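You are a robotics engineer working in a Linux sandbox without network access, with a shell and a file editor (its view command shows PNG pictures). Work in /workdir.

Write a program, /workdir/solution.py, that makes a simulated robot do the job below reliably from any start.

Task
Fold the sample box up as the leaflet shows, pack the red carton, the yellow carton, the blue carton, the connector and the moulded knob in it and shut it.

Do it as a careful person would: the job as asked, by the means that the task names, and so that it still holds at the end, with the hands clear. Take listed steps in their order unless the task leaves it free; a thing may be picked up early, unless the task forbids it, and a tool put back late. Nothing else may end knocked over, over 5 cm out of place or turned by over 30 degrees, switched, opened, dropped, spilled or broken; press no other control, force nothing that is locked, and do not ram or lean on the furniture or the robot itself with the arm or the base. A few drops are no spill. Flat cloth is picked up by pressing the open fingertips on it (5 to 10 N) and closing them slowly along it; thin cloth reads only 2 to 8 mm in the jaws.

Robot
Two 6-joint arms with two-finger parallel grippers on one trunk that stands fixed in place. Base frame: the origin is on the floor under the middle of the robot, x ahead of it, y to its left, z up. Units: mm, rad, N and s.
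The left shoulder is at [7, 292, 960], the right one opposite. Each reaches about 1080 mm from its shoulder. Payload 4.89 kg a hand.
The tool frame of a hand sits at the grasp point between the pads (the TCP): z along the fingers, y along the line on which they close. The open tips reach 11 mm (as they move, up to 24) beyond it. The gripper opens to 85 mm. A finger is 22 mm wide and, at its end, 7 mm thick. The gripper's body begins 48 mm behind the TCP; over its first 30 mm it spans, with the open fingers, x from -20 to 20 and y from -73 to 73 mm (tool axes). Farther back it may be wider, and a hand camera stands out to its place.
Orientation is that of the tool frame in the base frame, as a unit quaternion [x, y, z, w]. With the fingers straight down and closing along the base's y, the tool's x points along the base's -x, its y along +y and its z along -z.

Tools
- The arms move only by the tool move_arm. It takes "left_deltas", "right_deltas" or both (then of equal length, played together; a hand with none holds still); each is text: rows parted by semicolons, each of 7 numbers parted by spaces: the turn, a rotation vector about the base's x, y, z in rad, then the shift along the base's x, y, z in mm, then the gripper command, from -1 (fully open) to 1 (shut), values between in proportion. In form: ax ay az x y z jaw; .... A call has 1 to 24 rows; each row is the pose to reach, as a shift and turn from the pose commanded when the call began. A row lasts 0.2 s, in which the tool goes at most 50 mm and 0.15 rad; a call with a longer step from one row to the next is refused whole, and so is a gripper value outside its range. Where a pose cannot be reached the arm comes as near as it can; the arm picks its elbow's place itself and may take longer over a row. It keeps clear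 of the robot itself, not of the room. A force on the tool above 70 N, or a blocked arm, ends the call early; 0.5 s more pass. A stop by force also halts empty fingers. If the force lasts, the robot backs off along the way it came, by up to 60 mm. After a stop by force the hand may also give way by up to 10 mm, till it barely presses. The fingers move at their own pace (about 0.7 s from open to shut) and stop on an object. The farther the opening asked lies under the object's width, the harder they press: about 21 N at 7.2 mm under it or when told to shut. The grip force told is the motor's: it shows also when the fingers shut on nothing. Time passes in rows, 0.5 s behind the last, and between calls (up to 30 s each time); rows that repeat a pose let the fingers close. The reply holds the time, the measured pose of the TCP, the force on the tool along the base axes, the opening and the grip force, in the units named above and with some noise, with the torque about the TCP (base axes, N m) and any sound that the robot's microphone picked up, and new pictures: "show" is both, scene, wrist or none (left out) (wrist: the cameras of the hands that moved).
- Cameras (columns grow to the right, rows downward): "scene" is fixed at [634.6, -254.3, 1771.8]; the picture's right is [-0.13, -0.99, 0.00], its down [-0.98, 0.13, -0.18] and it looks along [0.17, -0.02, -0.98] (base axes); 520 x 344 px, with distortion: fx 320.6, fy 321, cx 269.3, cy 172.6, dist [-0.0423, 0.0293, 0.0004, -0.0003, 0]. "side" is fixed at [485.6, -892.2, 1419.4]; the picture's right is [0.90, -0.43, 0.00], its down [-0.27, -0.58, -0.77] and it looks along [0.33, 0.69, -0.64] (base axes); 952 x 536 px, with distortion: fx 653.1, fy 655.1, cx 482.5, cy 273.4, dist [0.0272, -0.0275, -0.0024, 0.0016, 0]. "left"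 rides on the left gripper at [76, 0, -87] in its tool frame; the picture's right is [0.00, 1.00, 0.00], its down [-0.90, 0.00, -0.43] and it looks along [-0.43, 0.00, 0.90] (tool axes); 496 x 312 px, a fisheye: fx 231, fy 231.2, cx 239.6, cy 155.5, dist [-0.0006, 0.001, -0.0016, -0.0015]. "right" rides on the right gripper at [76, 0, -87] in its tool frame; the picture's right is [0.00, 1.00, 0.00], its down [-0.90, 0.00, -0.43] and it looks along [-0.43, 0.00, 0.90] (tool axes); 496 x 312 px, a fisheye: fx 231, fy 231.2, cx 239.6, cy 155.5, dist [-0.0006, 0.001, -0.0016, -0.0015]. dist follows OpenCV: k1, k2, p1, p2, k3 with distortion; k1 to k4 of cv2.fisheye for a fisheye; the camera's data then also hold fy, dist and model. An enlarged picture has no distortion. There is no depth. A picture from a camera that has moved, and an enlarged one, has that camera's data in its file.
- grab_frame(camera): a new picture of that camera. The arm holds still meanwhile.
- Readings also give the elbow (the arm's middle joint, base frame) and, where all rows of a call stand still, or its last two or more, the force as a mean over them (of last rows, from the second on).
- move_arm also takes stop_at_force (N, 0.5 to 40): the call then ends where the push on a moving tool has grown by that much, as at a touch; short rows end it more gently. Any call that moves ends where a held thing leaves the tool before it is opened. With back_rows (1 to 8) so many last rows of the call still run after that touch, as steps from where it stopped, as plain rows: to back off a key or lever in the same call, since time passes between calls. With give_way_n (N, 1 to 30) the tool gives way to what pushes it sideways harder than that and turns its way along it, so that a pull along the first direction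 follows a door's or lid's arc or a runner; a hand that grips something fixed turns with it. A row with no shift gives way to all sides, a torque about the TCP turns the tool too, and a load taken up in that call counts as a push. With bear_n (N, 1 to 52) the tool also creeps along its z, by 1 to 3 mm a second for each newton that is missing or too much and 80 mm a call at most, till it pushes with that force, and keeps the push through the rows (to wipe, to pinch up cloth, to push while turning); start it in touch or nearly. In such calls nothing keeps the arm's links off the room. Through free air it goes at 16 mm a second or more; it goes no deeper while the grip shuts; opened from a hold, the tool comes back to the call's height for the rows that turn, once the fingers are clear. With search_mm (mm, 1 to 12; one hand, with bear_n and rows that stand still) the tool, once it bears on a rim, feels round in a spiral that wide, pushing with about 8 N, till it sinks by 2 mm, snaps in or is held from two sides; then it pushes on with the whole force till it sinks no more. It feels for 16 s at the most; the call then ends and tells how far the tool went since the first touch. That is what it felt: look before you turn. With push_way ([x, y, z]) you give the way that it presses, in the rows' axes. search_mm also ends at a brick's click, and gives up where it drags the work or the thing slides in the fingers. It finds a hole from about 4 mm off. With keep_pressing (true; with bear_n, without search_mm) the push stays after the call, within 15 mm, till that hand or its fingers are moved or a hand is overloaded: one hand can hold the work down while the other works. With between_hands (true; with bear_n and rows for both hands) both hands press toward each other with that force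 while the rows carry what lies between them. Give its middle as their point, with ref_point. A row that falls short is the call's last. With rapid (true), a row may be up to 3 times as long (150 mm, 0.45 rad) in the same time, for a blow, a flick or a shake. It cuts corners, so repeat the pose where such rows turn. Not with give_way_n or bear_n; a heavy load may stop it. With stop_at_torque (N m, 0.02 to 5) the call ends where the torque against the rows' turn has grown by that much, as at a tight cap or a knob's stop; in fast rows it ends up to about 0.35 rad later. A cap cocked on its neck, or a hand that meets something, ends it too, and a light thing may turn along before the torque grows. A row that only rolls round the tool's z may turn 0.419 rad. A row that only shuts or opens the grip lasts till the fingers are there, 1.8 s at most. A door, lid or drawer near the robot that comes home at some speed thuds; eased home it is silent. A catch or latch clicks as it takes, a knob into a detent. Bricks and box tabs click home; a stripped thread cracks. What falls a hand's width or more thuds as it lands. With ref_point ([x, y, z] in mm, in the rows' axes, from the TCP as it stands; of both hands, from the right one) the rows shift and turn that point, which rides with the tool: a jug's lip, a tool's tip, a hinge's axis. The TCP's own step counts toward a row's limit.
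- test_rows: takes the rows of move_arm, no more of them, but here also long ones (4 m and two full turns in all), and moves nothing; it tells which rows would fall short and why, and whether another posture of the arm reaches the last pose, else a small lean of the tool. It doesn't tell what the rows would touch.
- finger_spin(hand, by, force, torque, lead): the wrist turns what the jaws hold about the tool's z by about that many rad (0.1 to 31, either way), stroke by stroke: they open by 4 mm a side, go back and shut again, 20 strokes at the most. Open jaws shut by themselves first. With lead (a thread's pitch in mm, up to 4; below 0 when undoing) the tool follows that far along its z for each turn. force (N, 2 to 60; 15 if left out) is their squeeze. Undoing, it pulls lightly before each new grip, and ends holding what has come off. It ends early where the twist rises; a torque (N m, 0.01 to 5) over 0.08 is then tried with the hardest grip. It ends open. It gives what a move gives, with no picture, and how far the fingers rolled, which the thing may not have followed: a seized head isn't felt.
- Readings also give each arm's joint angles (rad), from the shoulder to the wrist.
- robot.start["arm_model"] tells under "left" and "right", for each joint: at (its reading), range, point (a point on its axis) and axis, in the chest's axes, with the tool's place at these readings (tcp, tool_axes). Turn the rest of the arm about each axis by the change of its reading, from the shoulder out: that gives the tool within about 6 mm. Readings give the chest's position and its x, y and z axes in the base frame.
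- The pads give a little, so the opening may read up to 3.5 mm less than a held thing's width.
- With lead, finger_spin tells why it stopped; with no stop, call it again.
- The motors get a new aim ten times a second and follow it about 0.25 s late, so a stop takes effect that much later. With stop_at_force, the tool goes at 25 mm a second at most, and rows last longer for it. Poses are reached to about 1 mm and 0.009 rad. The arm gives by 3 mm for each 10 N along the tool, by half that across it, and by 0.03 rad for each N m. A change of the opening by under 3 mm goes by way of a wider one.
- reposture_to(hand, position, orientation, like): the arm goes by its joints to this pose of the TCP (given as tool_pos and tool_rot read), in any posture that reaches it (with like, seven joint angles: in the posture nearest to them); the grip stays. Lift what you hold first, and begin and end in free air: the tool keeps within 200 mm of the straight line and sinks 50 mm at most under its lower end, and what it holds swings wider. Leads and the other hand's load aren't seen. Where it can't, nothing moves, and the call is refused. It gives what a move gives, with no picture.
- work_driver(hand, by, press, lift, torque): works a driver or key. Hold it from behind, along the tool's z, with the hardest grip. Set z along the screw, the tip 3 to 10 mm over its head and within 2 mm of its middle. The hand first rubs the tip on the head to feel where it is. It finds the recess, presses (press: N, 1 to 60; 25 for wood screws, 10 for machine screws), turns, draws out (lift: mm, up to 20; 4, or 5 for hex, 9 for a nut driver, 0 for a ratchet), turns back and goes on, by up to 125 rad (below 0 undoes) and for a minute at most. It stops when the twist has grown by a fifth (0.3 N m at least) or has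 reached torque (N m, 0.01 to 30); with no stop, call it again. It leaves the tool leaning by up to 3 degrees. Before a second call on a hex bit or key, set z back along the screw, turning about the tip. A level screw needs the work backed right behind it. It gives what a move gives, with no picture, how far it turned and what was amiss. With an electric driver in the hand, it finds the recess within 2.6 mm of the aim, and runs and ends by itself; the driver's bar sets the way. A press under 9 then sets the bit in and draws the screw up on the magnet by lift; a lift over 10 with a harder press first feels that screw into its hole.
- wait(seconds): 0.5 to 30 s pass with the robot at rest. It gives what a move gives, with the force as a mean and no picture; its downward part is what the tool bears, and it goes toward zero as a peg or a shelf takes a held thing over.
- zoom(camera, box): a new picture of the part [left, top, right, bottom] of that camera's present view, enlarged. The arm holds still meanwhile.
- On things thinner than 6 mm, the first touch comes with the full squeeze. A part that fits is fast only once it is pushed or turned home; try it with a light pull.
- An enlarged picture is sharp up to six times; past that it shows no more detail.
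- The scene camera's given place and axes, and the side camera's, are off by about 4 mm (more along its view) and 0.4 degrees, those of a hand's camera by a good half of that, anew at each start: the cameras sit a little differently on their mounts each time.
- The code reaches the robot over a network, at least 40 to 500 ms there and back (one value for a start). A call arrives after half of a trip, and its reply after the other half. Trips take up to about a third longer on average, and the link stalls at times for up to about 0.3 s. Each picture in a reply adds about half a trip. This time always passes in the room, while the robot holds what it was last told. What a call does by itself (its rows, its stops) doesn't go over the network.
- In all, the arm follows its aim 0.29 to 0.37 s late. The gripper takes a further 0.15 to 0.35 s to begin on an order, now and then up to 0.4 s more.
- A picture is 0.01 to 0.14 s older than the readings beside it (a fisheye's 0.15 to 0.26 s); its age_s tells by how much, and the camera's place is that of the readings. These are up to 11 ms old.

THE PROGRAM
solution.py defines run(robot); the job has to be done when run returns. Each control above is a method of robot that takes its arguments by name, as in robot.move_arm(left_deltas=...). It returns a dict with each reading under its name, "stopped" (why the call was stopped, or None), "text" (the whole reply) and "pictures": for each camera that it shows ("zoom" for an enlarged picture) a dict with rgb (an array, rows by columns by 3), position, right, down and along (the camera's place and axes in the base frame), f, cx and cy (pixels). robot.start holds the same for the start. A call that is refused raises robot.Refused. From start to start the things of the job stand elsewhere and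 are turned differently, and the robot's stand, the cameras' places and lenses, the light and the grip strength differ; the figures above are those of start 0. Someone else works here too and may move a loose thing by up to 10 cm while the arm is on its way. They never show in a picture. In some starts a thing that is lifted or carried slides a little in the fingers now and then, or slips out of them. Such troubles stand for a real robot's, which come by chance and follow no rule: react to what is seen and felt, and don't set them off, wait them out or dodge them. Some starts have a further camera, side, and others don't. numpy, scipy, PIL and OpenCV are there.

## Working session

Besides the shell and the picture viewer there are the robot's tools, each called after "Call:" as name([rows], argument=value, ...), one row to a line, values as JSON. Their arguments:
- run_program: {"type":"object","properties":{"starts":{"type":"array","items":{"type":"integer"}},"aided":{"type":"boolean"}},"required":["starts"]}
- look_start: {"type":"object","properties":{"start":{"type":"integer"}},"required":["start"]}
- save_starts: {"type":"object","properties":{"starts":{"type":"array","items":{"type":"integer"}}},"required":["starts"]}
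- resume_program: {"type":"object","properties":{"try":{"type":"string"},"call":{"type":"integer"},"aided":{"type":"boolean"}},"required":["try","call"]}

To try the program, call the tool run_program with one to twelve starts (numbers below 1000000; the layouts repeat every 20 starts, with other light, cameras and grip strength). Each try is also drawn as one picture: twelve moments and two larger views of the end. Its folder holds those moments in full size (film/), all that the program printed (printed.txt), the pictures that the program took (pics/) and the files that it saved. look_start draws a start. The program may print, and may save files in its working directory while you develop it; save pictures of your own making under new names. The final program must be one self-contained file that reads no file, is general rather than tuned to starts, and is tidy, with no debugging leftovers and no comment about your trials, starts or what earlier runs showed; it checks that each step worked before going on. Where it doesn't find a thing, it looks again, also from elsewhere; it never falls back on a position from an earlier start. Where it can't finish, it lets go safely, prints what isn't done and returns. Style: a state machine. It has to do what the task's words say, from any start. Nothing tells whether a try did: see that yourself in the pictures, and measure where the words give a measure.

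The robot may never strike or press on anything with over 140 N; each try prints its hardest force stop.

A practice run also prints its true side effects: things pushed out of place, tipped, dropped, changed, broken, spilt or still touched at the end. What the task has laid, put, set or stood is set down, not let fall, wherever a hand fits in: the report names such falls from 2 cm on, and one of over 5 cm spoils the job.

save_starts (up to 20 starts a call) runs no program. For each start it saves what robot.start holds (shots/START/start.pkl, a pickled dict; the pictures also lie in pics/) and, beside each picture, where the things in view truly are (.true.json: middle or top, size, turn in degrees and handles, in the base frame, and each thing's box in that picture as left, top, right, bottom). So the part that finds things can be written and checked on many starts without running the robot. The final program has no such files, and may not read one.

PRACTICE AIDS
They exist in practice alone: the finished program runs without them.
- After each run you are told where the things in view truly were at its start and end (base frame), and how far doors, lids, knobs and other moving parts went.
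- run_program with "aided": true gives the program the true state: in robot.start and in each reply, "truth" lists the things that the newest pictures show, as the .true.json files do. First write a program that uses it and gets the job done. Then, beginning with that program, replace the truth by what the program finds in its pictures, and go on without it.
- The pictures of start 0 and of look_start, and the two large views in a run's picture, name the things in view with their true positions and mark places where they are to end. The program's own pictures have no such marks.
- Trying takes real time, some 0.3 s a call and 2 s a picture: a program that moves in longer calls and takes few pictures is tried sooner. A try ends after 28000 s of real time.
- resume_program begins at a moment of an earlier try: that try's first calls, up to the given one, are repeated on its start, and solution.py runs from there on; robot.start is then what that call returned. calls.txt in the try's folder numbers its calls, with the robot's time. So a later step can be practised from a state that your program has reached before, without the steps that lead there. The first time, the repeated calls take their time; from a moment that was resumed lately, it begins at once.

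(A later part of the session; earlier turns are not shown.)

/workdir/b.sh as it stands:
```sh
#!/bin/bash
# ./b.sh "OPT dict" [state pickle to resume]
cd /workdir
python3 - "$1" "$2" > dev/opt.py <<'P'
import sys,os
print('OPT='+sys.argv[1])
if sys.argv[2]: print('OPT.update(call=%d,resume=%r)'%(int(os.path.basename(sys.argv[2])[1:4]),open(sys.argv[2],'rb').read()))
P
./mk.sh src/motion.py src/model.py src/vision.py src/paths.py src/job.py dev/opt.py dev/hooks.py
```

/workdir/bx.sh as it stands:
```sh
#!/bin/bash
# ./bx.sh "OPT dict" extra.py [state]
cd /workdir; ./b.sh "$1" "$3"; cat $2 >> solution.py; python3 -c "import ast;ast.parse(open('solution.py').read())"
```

Call:
resume_program(try="062_start624", call=204, aided=true)

```text
start 624: the program ran to its end; ended at 652 s after 21 calls; force stops 0; side effects: none; picture: runs/063_start624/film.png
truly, at the start (base frame, mm): sample box middle [773.0, -259.0, 741.0], turned -107.0 degrees; red carton middle [696.0, -574.0, 748.0], turned -166.0 degrees; sample box inside top [774.0, -260.0, 743.0], turned -107.0 degrees; yellow carton middle [949.0, -558.0, 748.0], turned 15.0 degrees; blue carton middle [838.0, -489.0, 748.0], turned 67.0 degrees; connector middle [886.0, -7.0, 748.0], turned -174.0 degrees; moulded knob middle [679.0, -46.0, 748.0], turned 88.0 degrees; sample box left front ear middle [722.0, -131.0, 741.0], turned to -0.0 degrees (shut 90.0, open 0.0); sample box inner wall middle [647.0, -219.0, 741.0], turned to 0.0 degrees (shut 90.0, open 0.0); sample box wall top middle [669.0, -226.0, 741.0], turned to -0.0 degrees (shut 90.0, open 0.0); sample box front wall middle [692.0, -234.0, 741.0], turned to -0.0 degrees (shut 90.0, open 0.0); sample box left side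 middle [805.0, -157.0, 741.0], turned to 0.0 degrees (shut 90.0, open 0.0); sample box right front ear middle [658.0, -335.0, 741.0], turned to -0.0 degrees (shut 90.0, open 0.0); black thumb nut middle [812.0, 214.0, 754.0], turned -180.0 degrees; spacer sleeve middle [863.0, 164.0, 756.0], turned -90.0 degrees
truly, at the end (base frame, mm): sample box middle [671.0, -216.0, 741.0], turned 90.0 degrees; red carton middle [650.0, -170.0, 751.0], turned -90.0 degrees; sample box inside top [669.0, -216.0, 743.0], turned 90.0 degrees; yellow carton middle [949.0, -558.0, 748.0], turned 15.0 degrees; blue carton middle [838.0, -489.0, 748.0], turned 67.0 degrees; connector middle [886.0, -7.0, 748.0], turned -174.0 degrees; moulded knob middle [679.0, -46.0, 748.0], turned 88.0 degrees; sample box right lid wing middle [535.0, -133.0, 816.0], turned to 87.4 degrees (shut 90.0, open 0.0); sample box right back ear middle [611.0, -153.0, 762.0], turned to 92.6 degrees (shut 90.0, open 0.0); sample box wall top middle [732.0, -216.0, 783.0], turned to 85.9 degrees (shut 90.0, open 0.0); sample box right side middle [671.0, -129.0, 762.0], turned to 89.0 degrees (shut 90.0, open 0.0); sample box lid middle [527.0, -216.0, 802.0], turned to -0.1 degrees (shut 90.0, open 0.0); sample box right front ear middle [732.0, -155.0, 762.0], turned to 89.5 degrees (shut 90.0, open 0.0); sample box inner wall middle [728.0, -216.0, 763.0], turned to 93.0 degrees (shut 90.0, open 0.0); sample box lid flap middle [478.0, -216.0, 854.0], turned to 43.3 degrees (shut 90.0, open 0.0); sample box back wall middle [590.0, -216.0, 754.0], turned to 37.5 degrees (shut 90.0, open 0.0)
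truly, parts that move: sample box left front ear turns from 90 (shut) to 0 (open) degrees: -0 at the start, -5.3 to 142.7 on the way, 89.5 at the end; sample box inner wall turns from 90 (shut) to 0 (open) degrees: 0 at the start, 0 to 109.4 on the way, 93 at the end; sample box wall top turns from 90 (shut) to 0 (open) degrees: -0 at the start, -0 to 89.9 on the way, 85.9 at the end; sample box front wall turns from 90 (shut) to 0 (open) degrees: -0 at the start, -0 to 91.5 on the way, 89.3 at the end; sample box left side turns from 90 (shut) to 0 (open) degrees: 0 at the start, -0.2 to 137.3 on the way, 89 at the end; sample box right front ear turns from 90 (shut) to 0 (open) degrees: -0 at the start, -11.3 to 138.7 on the way, 89.5 at the end; sample box back wall turns from 90 (shut) to 0 (open) degrees: -0 at the start, -0.2 to 81.5 on the way, 37.5 at the end; sample box right side turns from 90 (shut) to 0 (open) degrees: 0 at the start, 0 to 139.7 on the way, 89 at the end
Trouble in packing the things: the red carton lay where the jaws could not take it
```

```bash
cd /workdir && cat runs/063_start624/log.txt | cut -c1-170 | head -20; cp -r src src_064; ./bx.sh "dict(setbacks=30)" dev/x5.py
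```

```text
## ---- call 204 t593 pack
205 move t 596.3 l p[ 564.8 -106.6  914. ] F[-0.3 -0.4  0.7] w0.1 q6 -34 r p[ 564.5 -324.7  917.5] F[ 0.8  0.8 -0.6] w0.1 q6 -74  | Ls89 Rs89 LF90 LB94 RB93 fw89 wt86 iw9
## 205 look v1 q0.77 err [0.1 0.9] 0.0 z739.7 | seen Ls89 Rs89 LF89 RF89 LB88 RB88 fw89 wt89 iw89 bw38 tk38 Lw95 Rw88 | true Ls89 Rs89 LF90 LB94 RB93 fw89 wt86 iw93 bw37 
206 move t 600.3 l p[ 392.3  129.3 1017.3] F[0.4 0.5 0. ] w0.1 q6 23  | Ls89 Rs89 LF90 LB94 RB93 fw89 wt86 iw93 bw37 tk43 Lw92 Rw87
207 move t 603.8 r p[ 646.1 -392.8  934.6] F[-0.4  0.2 -0.6] w59.8 q6 -14  | Ls89 Rs89 LF90 LB94 RB93 fw89 wt86 iw93 bw37 tk43 Lw92 Rw87
## 207 search v2 right q0.61 red carton [ 677.5 -397.7  739.7] size (30, 17, 42) err [0.5 0.3] -86 tilt 90
## 207 fit v3 q0.61 red carton [ 677.7 -397.7  739.7] size (30, 17, 42) err [0.7 0.3] -86 tilt 90
208 move t 608.5 r p[ 682.1 -405.   807.4] F[-0.1 -0.1 -0.3] w0.4 q6 -101  | Ls89 Rs89 LF90 LB94 RB93 fw89 wt86 iw93 bw37 tk43 Lw92 Rw87
209 move t 611.0 r p[ 678.1 -406.   781.9] F[-0.2 -0.4 -0.2] w0.4 q6 -101 stopped in row 9 (right hand): the force on the tool changed by as much as was asked; the comman
210 move t 613.2 r p[ 681.1 -434.1  780.1] F[-3.  -2.4  6.5] w0.4 q6 -104  | Ls89 Rs89 LF90 LB94 RB93 fw89 wt86 iw93 bw37 tk43 Lw92 Rw87
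211 move t 614.8 r p[ 680.7 -433.3  916.2] F[0.8 0.3 0.1] w0.4 q6 -103  | Ls89 Rs89 LF90 LB94 RB93 fw89 wt86 iw93 bw37 tk43 Lw92 Rw87
## SETBACK Setback('the red carton lay where the jaws could not take it') [1778, 1554, 1441]
212 move t 615.8 l p[ 392.6  129.  1017.2] F[ 0.3 -0.4 -0.4] w0.1 q6 23 r p[ 680.7 -433.1  916.5] F[1.2 0.5 0.5] w0.4 q6 -103  | Ls89 Rs89 LF90 LB94 RB93 fw89 wt86 iw93 b
## ---- call 212 t616 pack
213 move t 619.4 l p[ 564.5 -107.9  915.3] F[-0.4 -0.4  0.2] w0.1 q6 -34 r p[ 564.9 -323.1  915.1] F[-0.2 -0.6 -0.1] w0.4 q6 -74  | Ls89 Rs89 LF90 LB94 RB93 fw89 wt86 iw9
## 213 look v4 q0.79 err [0.1 0.5] -0.1 z739.7 | seen Ls89 Rs89 LF89 RF89 LB88 RB88 fw89 wt89 iw89 bw38 tk37 Lw95 Rw89 | true Ls89 Rs89 LF90 LB94 RB93 fw89 wt86 iw93 bw37
214 move t 623.4 l p[ 393.5  131.8 1014.9] F[ 0.4 -0.1  0.3] w0.1 q6 23  | Ls89 Rs89 LF90 LB94 RB93 fw89 wt86 iw93 bw37 tk43 Lw92 Rw87
215 move t 626.8 r p[ 647.6 -399.5  935.7] F[-0.5 -0.3 -0.2] w60.8 q6 -13  | Ls89 Rs89 LF90 LB94 RB93 fw89 wt86 iw93 bw37 tk43 Lw92 Rw87
## 215 search v5 right q0.68 red carton [ 679.8 -428.7  739.7] size (42, 30, 17) err [ 0.8 -0.7] 1 tilt 180
## 215 fit v6 q0.68 red carton [ 679.8 -428.5  739.7] size (42, 30, 17) err [ 0.8 -0.5] 1 tilt 180
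```

Call:
run_program(starts=[640,641,643,644,645,649,650,654,655,656,658,659], aided=true)

```text
start 640: the program ran to its end; ended at 1026 s after 387 calls; force stops 0; side effects: none; picture: runs/064_start640/film.png
truly, at the start (base frame, mm): sample box middle [735.0, -280.0, 741.0], turned -48.0 degrees; red carton middle [841.0, -471.0, 748.0], turned -70.0 degrees; sample box inside top [736.0, -279.0, 743.0], turned -48.0 degrees; yellow carton middle [671.0, -488.0, 748.0], turned -176.0 degrees; blue carton middle [935.0, -546.0, 748.0], turned 10.0 degrees; connector middle [775.0, 39.0, 748.0], turned 12.0 degrees; moulded knob middle [749.0, -26.0, 748.0], turned -133.0 degrees; sample box inner wall middle [637.0, -369.0, 741.0], turned to 0.0 degrees (shut 90.0, open 0.0); sample box wall top middle [654.0, -353.0, 741.0], turned to -0.0 degrees (shut 90.0, open 0.0); sample box front wall middle [672.0, -337.0, 741.0], turned to -0.0 degrees (shut 90.0, open 0.0); sample box right front ear middle [743.0, -418.0, 741.0], turned to -0.0 degrees (shut 90.0, open 0.0); sample box left front ear middle [599.0, -259.0, 741.0], turned to -0.0 degrees (shut 90.0, open 0.0); sample box left back ear middle [726.0, -145.0, 741.0], turned to 0.0 degrees (shut 90.0, open 0.0); sample box left side middle [663.0, -201.0, 741.0], turned to 0.0 degrees (shut 90.0, open 0.0); sample box left lid wing middle [794.0, -96.0, 741.0], turned to 0.0 degrees (shut 90.0, open 0.0); sample box right side middle [807.0, -360.0, 741.0], turned to 0.0 degrees (shut 90.0, open 0.0)
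truly, at the end (base frame, mm): sample box middle [758.0, -172.0, 741.0], turned 89.0 degrees; red carton middle [738.0, -123.0, 751.0], turned -91.0 degrees; sample box inside top [756.0, -172.0, 743.0], turned 89.0 degrees; yellow carton middle [737.0, -171.0, 751.0], turned -90.0 degrees; blue carton middle [739.0, -224.0, 751.0], turned 89.0 degrees; connector middle [781.0, -145.0, 751.0], turned -92.0 degrees; moulded knob middle [777.0, -213.0, 751.0], turned 106.0 degrees; sample box left back ear middle [696.0, -235.0, 762.0], turned to 89.3 degrees (shut 90.0, open 0.0); sample box left lid wing middle [752.0, -254.0, 766.0], turned to 89.9 degrees (shut 90.0, open 0.0); sample box left side middle [757.0, -259.0, 762.0], turned to 89.5 degrees (shut 90.0, open 0.0); sample box back wall middle [693.0, -172.0, 762.0], turned to 86.9 degrees (shut 90.0, open 0.0)
truly, parts that move: sample box inner wall turns from 90 (shut) to 0 (open) degrees: 0 at the start, 0 to 124 on the way, 91.1 at the end; sample box wall top turns from 90 (shut) to 0 (open) degrees: -0 at the start, -0 to 89.6 on the way, 89.6 at the end; sample box front wall turns from 90 (shut) to 0 (open) degrees: -0 at the start, -0 to 91.6 on the way, 89.3 at the end; sample box right front ear turns from 90 (shut) to 0 (open) degrees: -0 at the start, -8.9 to 140.4 on the way, 89.5 at the end; sample box left front ear turns from 90 (shut) to 0 (open) degrees: -0 at the start, -6.6 to 138.7 on the way, 89.5 at the end; sample box left back ear turns from 90 (shut) to 0 (open) degrees: 0 at the start, -6.6 to 160 on the way, 89.3 at the end; sample box left side turns from 90 (shut) to 0 (open) degrees: 0 at the start, -0.1 to 137.3 on the way, 89.5 at the end; sample box left lid wing turns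 from 90 (shut) to 0 (open) degrees: 0 at the start, 0 to 156.5 on the way, 89.9 at the end
Trouble in packing the things: injected drop
Trouble in packing the things: the red carton lay where the jaws could not take it
Trouble in packing the things: the red carton lay where the jaws could not take it
Trouble in packing the things: injected drop
Trouble in packing the things: the yellow carton lay where the jaws could not take it
Trouble in packing the things: injected drop
Trouble in packing the things: injected drop
Trouble in packing the things: injected drop
Trouble in packing the things: the moulded knob is not in the jaws
Trouble in packing the things: the moulded knob lay where the jaws could not take it
Trouble in packing the things: the moulded knob lay where the jaws could not take it
The box is folded, packed and shut.

start 641: the program ran to its end; ended at 969 s after 344 calls; force stops 0; side effects: yellow carton was let fall 5 cm into its place; picture: runs/064_start641/film.png
truly, at the start (base frame, mm): sample box middle [752.0, -161.0, 741.0], turned -74.0 degrees; red carton middle [791.0, -349.0, 748.0], turned -130.0 degrees; sample box inside top [754.0, -161.0, 743.0], turned -74.0 degrees; yellow carton middle [705.0, -369.0, 748.0], turned -92.0 degrees; blue carton middle [871.0, -476.0, 748.0], turned -33.0 degrees; connector middle [639.0, 0.0, 748.0], turned -76.0 degrees; moulded knob middle [836.0, 57.0, 748.0], turned 107.0 degrees; sample box left front ear middle [639.0, -82.0, 741.0], turned to -0.0 degrees (shut 90.0, open 0.0); sample box right front ear middle [699.0, -288.0, 741.0], turned to -0.0 degrees (shut 90.0, open 0.0); sample box left side middle [722.0, -58.0, 741.0], turned to 0.0 degrees (shut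 90.0, open 0.0); sample box inner wall middle [625.0, -198.0, 741.0], turned to 0.0 degrees (shut 90.0, open 0.0); sample box wall top middle [648.0, -191.0, 741.0], turned to -0.0 degrees (shut 90.0, open 0.0); sample box right side middle [782.0, -264.0, 741.0], turned to 0.0 degrees (shut 90.0, open 0.0); sample box front wall middle [671.0, -185.0, 741.0], turned to -0.0 degrees (shut 90.0, open 0.0); sample box left back ear middle [803.0, -35.0, 741.0], turned to 0.0 degrees (shut 90.0, open 0.0); sample box right back ear middle [863.0, -240.0, 741.0], turned to 0.0 degrees (shut 90.0, open 0.0)
truly, at the end (base frame, mm): sample box middle [758.0, -172.0, 741.0], turned 90.0 degrees; red carton middle [741.0, -120.0, 751.0], turned -90.0 degrees; sample box inside top [756.0, -172.0, 743.0], turned 90.0 degrees; yellow carton middle [739.0, -172.0, 751.0], turned 91.0 degrees; blue carton middle [739.0, -220.0, 751.0], turned 90.0 degrees; connector middle [782.0, -143.0, 751.0], turned -90.0 degrees; moulded knob middle [783.0, -213.0, 751.0], turned 31.0 degrees; sample box left back ear middle [696.0, -235.0, 762.0], turned to 89.3 degrees (shut 90.0, open 0.0); sample box left lid wing middle [752.0, -254.0, 766.0], turned to 88.4 degrees (shut 90.0, open 0.0); sample box left side middle [757.0, -259.0, 762.0], turned to 89.6 degrees (shut 90.0, open 0.0); sample box back wall middle [692.0, -172.0, 762.0], turned to 87.0 degrees (shut 90.0, open 0.0)
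truly, parts that move: sample box left front ear turns from 90 (shut) to 0 (open) degrees: -0 at the start, -1.6 to 139.6 on the way, 89.5 at the end; sample box right front ear turns from 90 (shut) to 0 (open) degrees: -0 at the start, -15.8 to 138.5 on the way, 89.5 at the end; sample box left side turns from 90 (shut) to 0 (open) degrees: 0 at the start, 0 to 135.3 on the way, 89.6 at the end; sample box inner wall turns from 90 (shut) to 0 (open) degrees: 0 at the start, 0 to 109.9 on the way, 90.2 at the end; sample box wall top turns from 90 (shut) to 0 (open) degrees: -0 at the start, -0.1 to 94.2 on the way, 90.2 at the end; sample box right side turns from 90 (shut) to 0 (open) degrees: 0 at the start, -0.1 to 141.5 on the way, 89.6 at the end; sample box front wall turns from 90 (shut) to 0 (open) degrees: -0 at the start, -0.6 to 90.7 on the way, 89.3 at the end; sample box left back ear turns from 90 (shut) to 0 (open) degrees: 0 at the start, -2.1 to 158.8 on the way, 89.3 at the end
Trouble in packing the things: injected drop
Trouble in packing the things: the yellow carton is not in the jaws
Trouble in packing the things: injected drop
Trouble in packing the things: injected drop
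Trouble in packing the things: the red carton lay where the jaws could not take it
Trouble in packing the things: injected drop
Trouble in packing the things: the connector lay where the jaws could not take it
Trouble in packing the things: injected drop
The box is folded, packed and shut.

start 643: the program ran to its end; ended at 992 s after 329 calls; force stops 0; side effects: yellow carton was let fall 4 cm into its place; picture: runs/064_start643/film.png
truly, at the start (base frame, mm): sample box middle [717.0, -214.0, 741.0], turned -106.0 degrees; red carton middle [642.0, -416.0, 748.0], turned -159.0 degrees; sample box inside top [719.0, -215.0, 743.0], turned -106.0 degrees; yellow carton middle [781.0, -428.0, 748.0], turned 6.0 degrees; blue carton middle [956.0, -425.0, 748.0], turned -113.0 degrees; connector middle [716.0, 45.0, 748.0], turned -91.0 degrees; moulded knob middle [855.0, 23.0, 748.0], turned -172.0 degrees; sample box left front ear middle [663.0, -88.0, 741.0], turned to -0.0 degrees (shut 90.0, open 0.0); sample box right front ear middle [605.0, -294.0, 741.0], turned to -0.0 degrees (shut 90.0, open 0.0); sample box right side middle [689.0, -318.0, 741.0], turned to 0.0 degrees (shut 90.0, open 0.0); sample box inner wall middle [590.0, -179.0, 741.0], turned to -0.0 degrees (shut 90.0, open 0.0); sample box wall top middle [613.0, -185.0, 741.0], turned to -0.0 degrees (shut 90.0, open 0.0); sample box left side middle [746.0, -111.0, 741.0], turned to 0.0 degrees (shut 90.0, open 0.0); sample box front wall middle [636.0, -191.0, 741.0], turned to -0.0 degrees (shut 90.0, open 0.0); sample box right back ear middle [770.0, -340.0, 741.0], turned to 0.0 degrees (shut 90.0, open 0.0); black thumb nut middle [812.0, 314.0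, 754.0], turned -180.0 degrees
truly, at the end (base frame, mm): sample box middle [760.0, -175.0, 741.0], turned 89.0 degrees; red carton middle [742.0, -125.0, 751.0], turned -90.0 degrees; sample box inside top [759.0, -175.0, 743.0], turned 89.0 degrees; yellow carton middle [742.0, -180.0, 751.0], turned 90.0 degrees; blue carton middle [742.0, -227.0, 751.0], turned -91.0 degrees; connector middle [785.0, -146.0, 751.0], turned -89.0 degrees; moulded knob middle [784.0, -213.0, 751.0], turned 126.0 degrees; sample box left back ear middle [699.0, -238.0, 762.0], turned to 89.3 degrees (shut 90.0, open 0.0); sample box left lid wing middle [755.0, -256.0, 766.0], turned to 92.6 degrees (shut 90.0, open 0.0); sample box left side middle [759.0, -262.0, 762.0], turned to 89.5 degrees (shut 90.0, open 0.0)
truly, parts that move: sample box left front ear turns from 90 (shut) to 0 (open) degrees: -0 at the start, -6.9 to 141.7 on the way, 89.5 at the end; sample box right front ear turns from 90 (shut) to 0 (open) degrees: -0 at the start, -13 to 137.4 on the way, 89.5 at the end; sample box right side turns from 90 (shut) to 0 (open) degrees: 0 at the start, 0 to 140.5 on the way, 89.5 at the end; sample box inner wall turns from 90 (shut) to 0 (open) degrees: -0 at the start, -0 to 109.4 on the way, 89.6 at the end; sample box wall top turns from 90 (shut) to 0 (open) degrees: -0 at the start, -0 to 91 on the way, 91 at the end; sample box left side turns from 90 (shut) to 0 (open) degrees: 0 at the start, -0.2 to 137.6 on the way, 89.5 at the end; sample box front wall turns from 90 (shut) to 0 (open) degrees: -0 at the start, -0.1 to 91.6 on the way, 89.3 at the end; sample box right back ear turns from 90 (shut) to 0 (open) degrees: 0 at the start, -13 to 156.3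 on the way, 89.3 at the end
Trouble in packing the things: injected drop
Trouble in packing the things: injected drop
Trouble in packing the things: the yellow carton lay where the jaws could not take it
Trouble in packing the things: injected drop
Trouble in packing the things: the blue carton lay where the jaws could not take it
Trouble in packing the things: injected drop
Trouble in packing the things: injected drop
The box is folded, packed and shut.

start 644: the program ran to its end; ended at 1030 s after 367 calls; force stops 0; side effects: none; picture: runs/064_start644/film.png
truly, at the start (base frame, mm): sample box middle [773.0, -259.0, 741.0], turned -107.0 degrees; red carton middle [696.0, -574.0, 748.0], turned -166.0 degrees; sample box inside top [774.0, -260.0, 743.0], turned -107.0 degrees; yellow carton middle [949.0, -558.0, 748.0], turned 15.0 degrees; blue carton middle [837.0, -490.0, 748.0], turned 67.0 degrees; connector middle [886.0, -8.0, 748.0], turned -174.0 degrees; moulded knob middle [679.0, -46.0, 748.0], turned 88.0 degrees; sample box left front ear middle [722.0, -131.0, 741.0], turned to -0.0 degrees (shut 90.0, open 0.0); sample box inner wall middle [646.0, -220.0, 741.0], turned to 0.0 degrees (shut 90.0, open 0.0); sample box wall top middle [669.0, -227.0, 741.0], turned to -0.0 degrees (shut 90.0, open 0.0); sample box front wall middle [692.0, -234.0, 741.0], turned to -0.0 degrees (shut 90.0, open 0.0); sample box right front ear middle [658.0, -335.0, 741.0], turned to -0.0 degrees (shut 90.0, open 0.0); sample box left side middle [805.0, -157.0, 741.0], turned to 0.0 degrees (shut 90.0, open 0.0); sample box right side middle [740.0, -362.0, 741.0], turned to 0.0 degrees (shut 90.0, open 0.0); sample box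 right back ear middle [821.0, -386.0, 741.0], turned to 0.0 degrees (shut 90.0, open 0.0)
truly, at the end (base frame, mm): sample box middle [754.0, -171.0, 741.0], turned 89.0 degrees; red carton middle [735.0, -121.0, 751.0], turned -90.0 degrees; sample box inside top [752.0, -171.0, 743.0], turned 89.0 degrees; yellow carton middle [728.0, -173.0, 758.0], turned 75.0 degrees; blue carton middle [732.0, -220.0, 751.0], turned -88.0 degrees; connector middle [778.0, -141.0, 751.0], turned -91.0 degrees; moulded knob middle [777.0, -210.0, 751.0], turned 65.0 degrees
truly, parts that move: sample box left front ear turns from 90 (shut) to 0 (open) degrees: -0 at the start, -9.2 to 140.8 on the way, 89.5 at the end; sample box inner wall turns from 90 (shut) to 0 (open) degrees: 0 at the start, 0 to 122.1 on the way, 90.9 at the end; sample box wall top turns from 90 (shut) to 0 (open) degrees: -0 at the start, -0 to 89.7 on the way, 89.7 at the end; sample box front wall turns from 90 (shut) to 0 (open) degrees: -0 at the start, -1.3 to 91.5 on the way, 89.3 at the end; sample box right front ear turns from 90 (shut) to 0 (open) degrees: -0 at the start, -9.3 to 138.5 on the way, 89.5 at the end; sample box left side turns from 90 (shut) to 0 (open) degrees: 0 at the start, -0.2 to 138.6 on the way, 89.5 at the end; sample box right side turns from 90 (shut) to 0 (open) degrees: 0 at the start, 0 to 138.8 on the way, 89.5 at the end; sample box right back ear turns from 90 (shut) to 0 (open) degrees: 0 at the start, -9.3 to 158.9 on the way, 89.3 at the end
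Trouble in packing the things: injected drop
Trouble in packing the things: the yellow carton does not lie as it seemed to
Trouble in packing the things: injected drop
Trouble in packing the things: the yellow carton lay where the jaws could not take it
Trouble in packing the things: the yellow carton lay where the jaws could not take it
Trouble in packing the things: injected drop
Trouble in packing the things: the blue carton lay where the jaws could not take it
Trouble in packing the things: injected drop
Trouble in packing the things: the connector lay where the jaws could not take it
Trouble in packing the things: injected drop
The box is folded, packed and shut.

start 645: the program ran to its end; ended at 863 s after 320 calls; force stops 0; side effects: connector was let fall 5 cm into its place; picture: runs/064_start645/film.png
truly, at the start (base frame, mm): sample box middle [744.0, -167.0, 741.0], turned -65.0 degrees; red carton middle [837.0, -485.0, 748.0], turned 11.0 degrees; sample box inside top [746.0, -166.0, 743.0], turned -65.0 degrees; yellow carton middle [968.0, -483.0, 748.0], turned -162.0 degrees; blue carton middle [689.0, -434.0, 748.0], turned -20.0 degrees; connector middle [722.0, 80.0, 748.0], turned 4.0 degrees; moulded knob middle [682.0, 29.0, 748.0], turned -99.0 degrees; sample box left side middle [700.0, -70.0, 741.0], turned to 0.0 degrees (shut 90.0, open 0.0); sample box left back ear middle [776.0, -35.0, 741.0], turned to 0.0 degrees (shut 90.0, open 0.0); sample box left front ear middle [621.0, -106.0, 741.0], turned to -0.0 degrees (shut 90.0, open 0.0); sample box left lid wing middle [855.0, -9.0, 741.0], turned to 0.0 degrees (shut 90.0, open 0.0); sample box right front ear middle [710.0, -300.0, 741.0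], turned to -0.0 degrees (shut 90.0, open 0.0); sample box inner wall middle [624.0, -222.0, 741.0], turned to 0.0 degrees (shut 90.0, open 0.0); sample box back wall middle [821.0, -132.0, 741.0], turned to -0.0 degrees (shut 90.0, open 0.0); sample box front wall middle [667.0, -202.0, 741.0], turned to -0.0 degrees (shut 90.0, open 0.0); sample box wall top middle [646.0, -212.0, 741.0], turned to -0.0 degrees (shut 90.0, open 0.0)
truly, at the end (base frame, mm): sample box middle [758.0, -167.0, 741.0], turned 90.0 degrees; red carton middle [740.0, -119.0, 751.0], turned -91.0 degrees; sample box inside top [756.0, -167.0, 743.0], turned 90.0 degrees; yellow carton middle [740.0, -161.0, 751.0], turned -90.0 degrees; blue carton middle [739.0, -218.0, 751.0], turned -91.0 degrees; connector middle [781.0, -140.0, 751.0], turned 92.0 degrees; moulded knob middle [780.0, -209.0, 751.0], turned -131.0 degrees; sample box left back ear middle [696.0, -230.0, 762.0], turned to 89.3 degrees (shut 90.0, open 0.0); sample box left lid wing middle [752.0, -250.0, 765.0], turned to 87.6 degrees (shut 90.0, open 0.0); sample box left side middle [757.0, -254.0, 762.0], turned to 89.7 degrees (shut 90.0, open 0.0); sample box back wall middle [693.0, -167.0, 762.0], turned to 87.1 degrees (shut 90.0, open 0.0); sample box lid middle [751.0, -167.0, 780.0], turned to 95.6 degrees (shut 90.0, open 0.0)
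truly, parts that move: sample box left side turns from 90 (shut) to 0 (open) degrees: 0 at the start, -0.1 to 137.2 on the way, 89.7 at the end; sample box left back ear turns from 90 (shut) to 0 (open) degrees: 0 at the start, -6 to 160.3 on the way, 89.3 at the end; sample box left front ear turns from 90 (shut) to 0 (open) degrees: -0 at the start, -6.1 to 141.1 on the way, 89.5 at the end; sample box left lid wing turns from 90 (shut) to 0 (open) degrees: 0 at the start, 0 to 152.1 on the way, 87.6 at the end; sample box right front ear turns from 90 (shut) to 0 (open) degrees: -0 at the start, -8.3 to 140.2 on the way, 89.5 at the end; sample box inner wall turns from 90 (shut) to 0 (open) degrees: 0 at the start, 0 to 123 on the way, 91 at the end; sample box back wall turns from 90 (shut) to 0 (open) degrees: -0 at the start, -0.2 to 90.7 on the way, 87.1 at the end; sample box front wall turns from 90 (shut) to 0 (open) degrees: -0 at the start, -0.1 to 91.7 on the way, 89.3 at the end
Trouble in packing the things: injected drop
Trouble in packing the things: injected drop
Trouble in packing the things: the yellow carton lay where the jaws could not take it
Trouble in packing the things: injected drop
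Trouble in packing the things: injected drop
Trouble in packing the things: injected drop
Trouble in packing the things: the moulded knob lay where the jaws could not take it
The box is folded, packed and shut.

start 649: the program ran to its end; ended at 942 s after 346 calls; force stops 0; side effects: none; picture: runs/064_start649/film.png
truly, at the start (base frame, mm): sample box middle [809.0, -279.0, 741.0], turned -86.0 degrees; red carton middle [885.0, -553.0, 748.0], turned -89.0 degrees; sample box inside top [811.0, -279.0, 743.0], turned -86.0 degrees; yellow carton middle [793.0, -528.0, 748.0], turned 176.0 degrees; blue carton middle [865.0, -454.0, 748.0], turned 109.0 degrees; connector middle [1034.0, -114.0, 748.0], turned 61.0 degrees; moulded knob middle [836.0, 54.0, 748.0], turned -164.0 degrees; sample box right front ear middle [731.0, -392.0, 741.0], turned to -0.0 degrees (shut 90.0, open 0.0); sample box inner wall middle [677.0, -289.0, 741.0], turned to 0.0 degrees (shut 90.0, open 0.0); sample box right side middle [817.0, -386.0, 741.0], turned to 0.0 degrees (shut 90.0, open 0.0); sample box wall top middle [700.0, -287.0, 741.0], turned to -0.0 degrees (shut 90.0, open 0.0); sample box front wall middle [724.0, -285.0, 741.0], turned to -0.0 degrees (shut 90.0, open 0.0); sample box left front ear middle [715.0, -179.0, 741.0], turned to -0.0 degrees (shut 90.0, open 0.0)
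truly, at the end (base frame, mm): sample box middle [757.0, -170.0, 741.0], turned 89.0 degrees; red carton middle [738.0, -120.0, 751.0], turned 90.0 degrees; sample box inside top [755.0, -170.0, 743.0], turned 89.0 degrees; yellow carton middle [739.0, -173.0, 751.0], turned -91.0 degrees; blue carton middle [738.0, -222.0, 751.0], turned -91.0 degrees; connector middle [780.0, -142.0, 751.0], turned 89.0 degrees; moulded knob middle [779.0, -210.0, 751.0], turned -33.0 degrees
truly, parts that move: sample box right front ear turns from 90 (shut) to 0 (open) degrees: -0 at the start, -7.9 to 137.7 on the way, 89.5 at the end; sample box inner wall turns from 90 (shut) to 0 (open) degrees: 0 at the start, 0 to 122.7 on the way, 91.5 at the end; sample box right side turns from 90 (shut) to 0 (open) degrees: 0 at the start, 0 to 138.1 on the way, 89.7 at the end; sample box wall top turns from 90 (shut) to 0 (open) degrees: -0 at the start, -0 to 89.7 on the way, 89.1 at the end; sample box front wall turns from 90 (shut) to 0 (open) degrees: -0 at the start, -0 to 91.6 on the way, 89.3 at the end; sample box left front ear turns from 90 (shut) to 0 (open) degrees: -0 at the start, -5.9 to 139.2 on the way, 89.5 at the end; sample box back wall turns from 90 (shut) to 0 (open) degrees: -0 at the start, -0.2 to 90.7 on the way, 87.1 at the end; sample box left side turns from 90 (shut) to 0 (open) degrees: 0 at the start, -0.2 to 137.1 on the way, 89.7 at the end
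Trouble in packing the things: injected drop
Trouble in packing the things: the red carton lay where the jaws could not take it
Trouble in packing the things: injected drop
Trouble in packing the things: injected drop
Trouble in packing the things: the blue carton lay where the jaws could not take it
Trouble in packing the things: injected drop
Trouble in packing the things: injected drop
The box is folded, packed and shut.

start 650: the program ran to its end; ended at 956 s after 338 calls; force stops 0; side effects: none; picture: runs/064_start650/film.png
truly, at the start (base frame, mm): sample box middle [816.0, -285.0, 741.0], turned -72.0 degrees; red carton middle [767.0, -501.0, 748.0], turned -78.0 degrees; sample box inside top [818.0, -285.0, 743.0], turned -72.0 degrees; yellow carton middle [926.0, -453.0, 748.0], turned -95.0 degrees; blue carton middle [1041.0, -446.0, 748.0], turned 142.0 degrees; connector middle [771.0, -110.0, 748.0], turned 84.0 degrees; moulded knob middle [901.0, 16.0, 748.0], turned -141.0 degrees; sample box inner wall middle [691.0, -326.0, 741.0], turned to 0.0 degrees (shut 90.0, open 0.0); sample box wall top middle [713.0, -319.0, 741.0], turned to -0.0 degrees (shut 90.0, open 0.0); sample box right front ear middle [767.0, -414.0, 741.0], turned to -0.0 degrees (shut 90.0, open 0.0); sample box left front ear middle [701.0, -210.0, 741.0], turned to -0.0 degrees (shut 90.0, open 0.0); sample box front wall middle [736.0, -312.0, 741.0], turned to -0.0 degrees (shut 90.0, open 0.0)
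truly, at the end (base frame, mm): sample box middle [762.0, -168.0, 741.0], turned 89.0 degrees; red carton middle [746.0, -119.0, 751.0], turned 88.0 degrees; sample box inside top [761.0, -168.0, 743.0], turned 89.0 degrees; yellow carton middle [744.0, -173.0, 751.0], turned -92.0 degrees; blue carton middle [742.0, -216.0, 758.0], turned 88.0 degrees; connector middle [788.0, -142.0, 751.0], turned 89.0 degrees; moulded knob middle [787.0, -210.0, 751.0], turned -144.0 degrees
truly, parts that move: sample box inner wall turns from 90 (shut) to 0 (open) degrees: 0 at the start, 0 to 109.5 on the way, 89.7 at the end; sample box wall top turns from 90 (shut) to 0 (open) degrees: -0 at the start, -0 to 90.8 on the way, 90.8 at the end; sample box right front ear turns from 90 (shut) to 0 (open) degrees: -0 at the start, -7.9 to 139.3 on the way, 89.5 at the end; sample box left front ear turns from 90 (shut) to 0 (open) degrees: -0 at the start, -8.3 to 142.9 on the way, 89.5 at the end; sample box front wall turns from 90 (shut) to 0 (open) degrees: -0 at the start, -1.7 to 91.6 on the way, 89.3 at the end; sample box back wall turns from 90 (shut) to 0 (open) degrees: -0 at the start, -0.2 to 90.7 on the way, 87 at the end; sample box left side turns from 90 (shut) to 0 (open) degrees: 0 at the start, -0.2 to 138.3 on the way, 89.5 at the end; sample box right side turns from 90 (shut) to 0 (open) degrees: 0 at the start, 0 to 138.1 on the way, 89.5 at the end
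Trouble in packing the things: injected drop
Trouble in packing the things: injected drop
Trouble in packing the things: the yellow carton lay where the jaws could not take it
Trouble in packing the things: injected drop
Trouble in packing the things: the blue carton lay where the jaws could not take it
Trouble in packing the things: injected drop
Trouble in packing the things: injected drop
The box is folded, packed and shut.

start 654: the program ran to its end; ended at 871 s after 324 calls; force stops 0; side effects: blue carton was let fall 5 cm into its place; picture: runs/064_start654/film.png
truly, at the start (base frame, mm): sample box middle [822.0, -230.0, 741.0], turned -36.0 degrees; red carton middle [698.0, -441.0, 748.0], turned -159.0 degrees; sample box inside top [823.0, -229.0, 743.0], turned -36.0 degrees; yellow carton middle [805.0, -445.0, 748.0], turned -18.0 degrees; blue carton middle [1017.0, -346.0, 748.0], turned -9.0 degrees; connector middle [779.0, 104.0, 748.0], turned -172.0 degrees; moulded knob middle [773.0, 42.0, 748.0], turned -132.0 degrees; sample box left front ear middle [685.0, -237.0, 741.0], turned to 0.0 degrees (shut 90.0, open 0.0); sample box inner wall middle [745.0, -337.0, 741.0], turned to 0.0 degrees (shut 90.0, open 0.0); sample box wall top middle [758.0, -318.0, 741.0], turned to 0.0 degrees (shut 90.0, open 0.0); sample box front wall middle [772.0, -299.0, 741.0], turned to -0.0 degrees (shut 90.0, open 0.0)
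truly, at the end (base frame, mm): sample box middle [760.0, -170.0, 741.0], turned 89.0 degrees; red carton middle [741.0, -121.0, 751.0], turned 89.0 degrees; sample box inside top [758.0, -170.0, 743.0], turned 89.0 degrees; yellow carton middle [740.0, -171.0, 751.0], turned 90.0 degrees; blue carton middle [741.0, -220.0, 751.0], turned 89.0 degrees; connector middle [784.0, -143.0, 752.0], turned -91.0 degrees; moulded knob middle [785.0, -210.0, 751.0], turned -175.0 degrees; sample box left back ear middle [698.0, -233.0, 762.0], turned to 89.4 degrees (shut 90.0, open 0.0); sample box left lid wing middle [753.0, -253.0, 764.0], turned to 88.3 degrees (shut 90.0, open 0.0); sample box left side middle [758.0, -257.0, 762.0], turned to 89.7 degrees (shut 90.0, open 0.0); sample box back wall middle [694.0, -170.0, 762.0], turned to 87.1 degrees (shut 90.0, open 0.0)
truly, parts that move: sample box left front ear turns from 90 (shut) to 0 (open) degrees: 0 at the start, -4.4 to 139.3 on the way, 89.5 at the end; sample box inner wall turns from 90 (shut) to 0 (open) degrees: 0 at the start, 0 to 109.7 on the way, 89.8 at the end; sample box wall top turns from 90 (shut) to 0 (open) degrees: 0 at the start, 0 to 90.8 on the way, 90.8 at the end; sample box front wall turns from 90 (shut) to 0 (open) degrees: -0 at the start, -0.5 to 91.1 on the way, 89.3 at the end; sample box back wall turns from 90 (shut) to 0 (open) degrees: 0 at the start, -0.2 to 90.7 on the way, 87.1 at the end; sample box right side turns from 90 (shut) to 0 (open) degrees: 0 at the start, 0 to 139 on the way, 89.7 at the end; sample box left side turns from 90 (shut) to 0 (open) degrees: 0 at the start, -0.3 to 137 on the way, 89.7 at the end; sample box right back ear turns from 90 (shut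) to 0 (open) degrees: 0 at the start, -9.9 to 157.6 on the way, 89.3 at the end
Trouble in packing the things: injected drop
Trouble in packing the things: injected drop
Trouble in packing the things: the yellow carton lay where the jaws could not take it
Trouble in packing the things: injected drop
Trouble in packing the things: injected drop
Trouble in packing the things: injected drop
The box is folded, packed and shut.

start 655: the program ran to its end; ended at 906 s after 352 calls; force stops 0; side effects: none; picture: runs/064_start655/film.png
truly, at the start (base frame, mm): sample box middle [799.0, -242.0, 741.0], turned -119.0 degrees; red carton middle [737.0, -418.0, 748.0], turned -24.0 degrees; sample box inside top [800.0, -243.0, 743.0], turned -119.0 degrees; yellow carton middle [652.0, -357.0, 748.0], turned 73.0 degrees; blue carton middle [840.0, -515.0, 748.0], turned 97.0 degrees; connector middle [834.0, -25.0, 748.0], turned -126.0 degrees; moulded knob middle [708.0, -46.0, 748.0], turned -101.0 degrees; sample box right side middle [747.0, -336.0, 741.0], turned to 0.0 degrees (shut 90.0, open 0.0); sample box right front ear middle [671.0, -293.0, 741.0], turned to -0.0 degrees (shut 90.0, open 0.0); sample box right back ear middle [820.0, -376.0, 741.0], turned to 0.0 degrees (shut 90.0, open 0.0); sample box left front ear middle [776.0, -107.0, 741.0], turned to -0.0 degrees (shut 90.0, open 0.0); sample box inner wall middle [683.0, -178.0, 741.0], turned to 0.0 degrees (shut 90.0, open 0.0); sample box wall top middle [704.0, -189.0, 741.0], turned to -0.0 degrees (shut 90.0, open 0.0); sample box right lid wing middle [897.0, -408.0, 741.0], turned to 0.0 degrees (shut 90.0, open 0.0); sample box front wall middle [725.0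, -201.0, 741.0], turned to -0.0 degrees (shut 90.0, open 0.0); sample box left side middle [851.0, -149.0, 741.0], turned to 0.0 degrees (shut 90.0, open 0.0)
truly, at the end (base frame, mm): sample box middle [759.0, -170.0, 741.0], turned 90.0 degrees; red carton middle [740.0, -121.0, 751.0], turned 90.0 degrees; sample box inside top [757.0, -170.0, 743.0], turned 90.0 degrees; yellow carton middle [739.0, -171.0, 751.0], turned 90.0 degrees; blue carton middle [738.0, -220.0, 751.0], turned 93.0 degrees; connector middle [782.0, -140.0, 751.0], turned -90.0 degrees; moulded knob middle [781.0, -209.0, 751.0], turned 10.0 degrees; sample box left back ear middle [698.0, -233.0, 762.0], turned to 89.9 degrees (shut 90.0, open 0.0); sample box left lid wing middle [754.0, -251.0, 765.0], turned to 90.4 degrees (shut 90.0, open 0.0); sample box left side middle [759.0, -256.0, 762.0], turned to 89.6 degrees (shut 90.0, open 0.0); sample box back wall middle [694.0, -169.0, 762.0], turned to 87.1 degrees (shut 90.0, open 0.0)
truly, parts that move: sample box right side turns from 90 (shut) to 0 (open) degrees: 0 at the start, -0.1 to 139 on the way, 89.6 at the end; sample box right front ear turns from 90 (shut) to 0 (open) degrees: -0 at the start, -9.4 to 138.6 on the way, 89.5 at the end; sample box right back ear turns from 90 (shut) to 0 (open) degrees: 0 at the start, -9.7 to 158.3 on the way, 89.9 at the end; sample box left front ear turns from 90 (shut) to 0 (open) degrees: -0 at the start, -5.2 to 139.8 on the way, 89.5 at the end; sample box inner wall turns from 90 (shut) to 0 (open) degrees: 0 at the start, 0 to 122.4 on the way, 91.3 at the end; sample box wall top turns from 90 (shut) to 0 (open) degrees: -0 at the start, -0 to 89.8 on the way, 89.3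 at the end; sample box right lid wing turns from 90 (shut) to 0 (open) degrees: 0 at the start, 0 to 152.3 on the way, 87.9 at the end; sample box front wall turns from 90 (shut) to 0 (open) degrees: -0 at the start, -0.1 to 91.6 on the way, 89.3 at the end
Trouble in packing the things: injected drop
Trouble in packing the things: injected drop
Trouble in packing the things: injected drop
Trouble in packing the things: the blue carton lay where the jaws could not take it
Trouble in packing the things: injected drop
Trouble in packing the things: the connector lay where the jaws could not take it
Trouble in packing the things: injected drop
Trouble in packing the things: the moulded knob lay where the jaws could not take it
The box is folded, packed and shut.

start 656: the program ran to its end; ended at 1285 s after 483 calls; force stops 0; side effects: none; picture: runs/064_start656/film.png
truly, at the start (base frame, mm): sample box middle [775.0, -209.0, 741.0], turned -97.0 degrees; red carton middle [843.0, -493.0, 748.0], turned 126.0 degrees; sample box inside top [777.0, -209.0, 743.0], turned -97.0 degrees; yellow carton middle [684.0, -392.0, 748.0], turned -104.0 degrees; blue carton middle [861.0, -415.0, 748.0], turned 7.0 degrees; connector middle [717.0, 12.0, 748.0], turned -41.0 degrees; moulded knob middle [923.0, -59.0, 748.0], turned 165.0 degrees; sample box left front ear middle [703.0, -92.0, 741.0], turned to -0.0 degrees (shut 90.0, open 0.0); sample box right front ear middle [677.0, -305.0, 741.0], turned to -0.0 degrees (shut 90.0, open 0.0); sample box right side middle [762.0, -316.0, 741.0], turned to 0.0 degrees (shut 90.0, open 0.0); sample box right back ear middle [846.0, -325.0, 741.0], turned to 0.0 degrees (shut 90.0,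 open 0.0); sample box inner wall middle [644.0, -193.0, 741.0], turned to 0.0 degrees (shut 90.0, open 0.0); sample box left side middle [788.0, -103.0, 741.0], turned to 0.0 degrees (shut 90.0, open 0.0); black thumb nut middle [812.0, 314.0, 754.0], turned 180.0 degrees; sample box wall top middle [667.0, -196.0, 741.0], turned to -0.0 degrees (shut 90.0, open 0.0); spacer sleeve middle [863.0, 264.0, 756.0], turned -90.0 degrees
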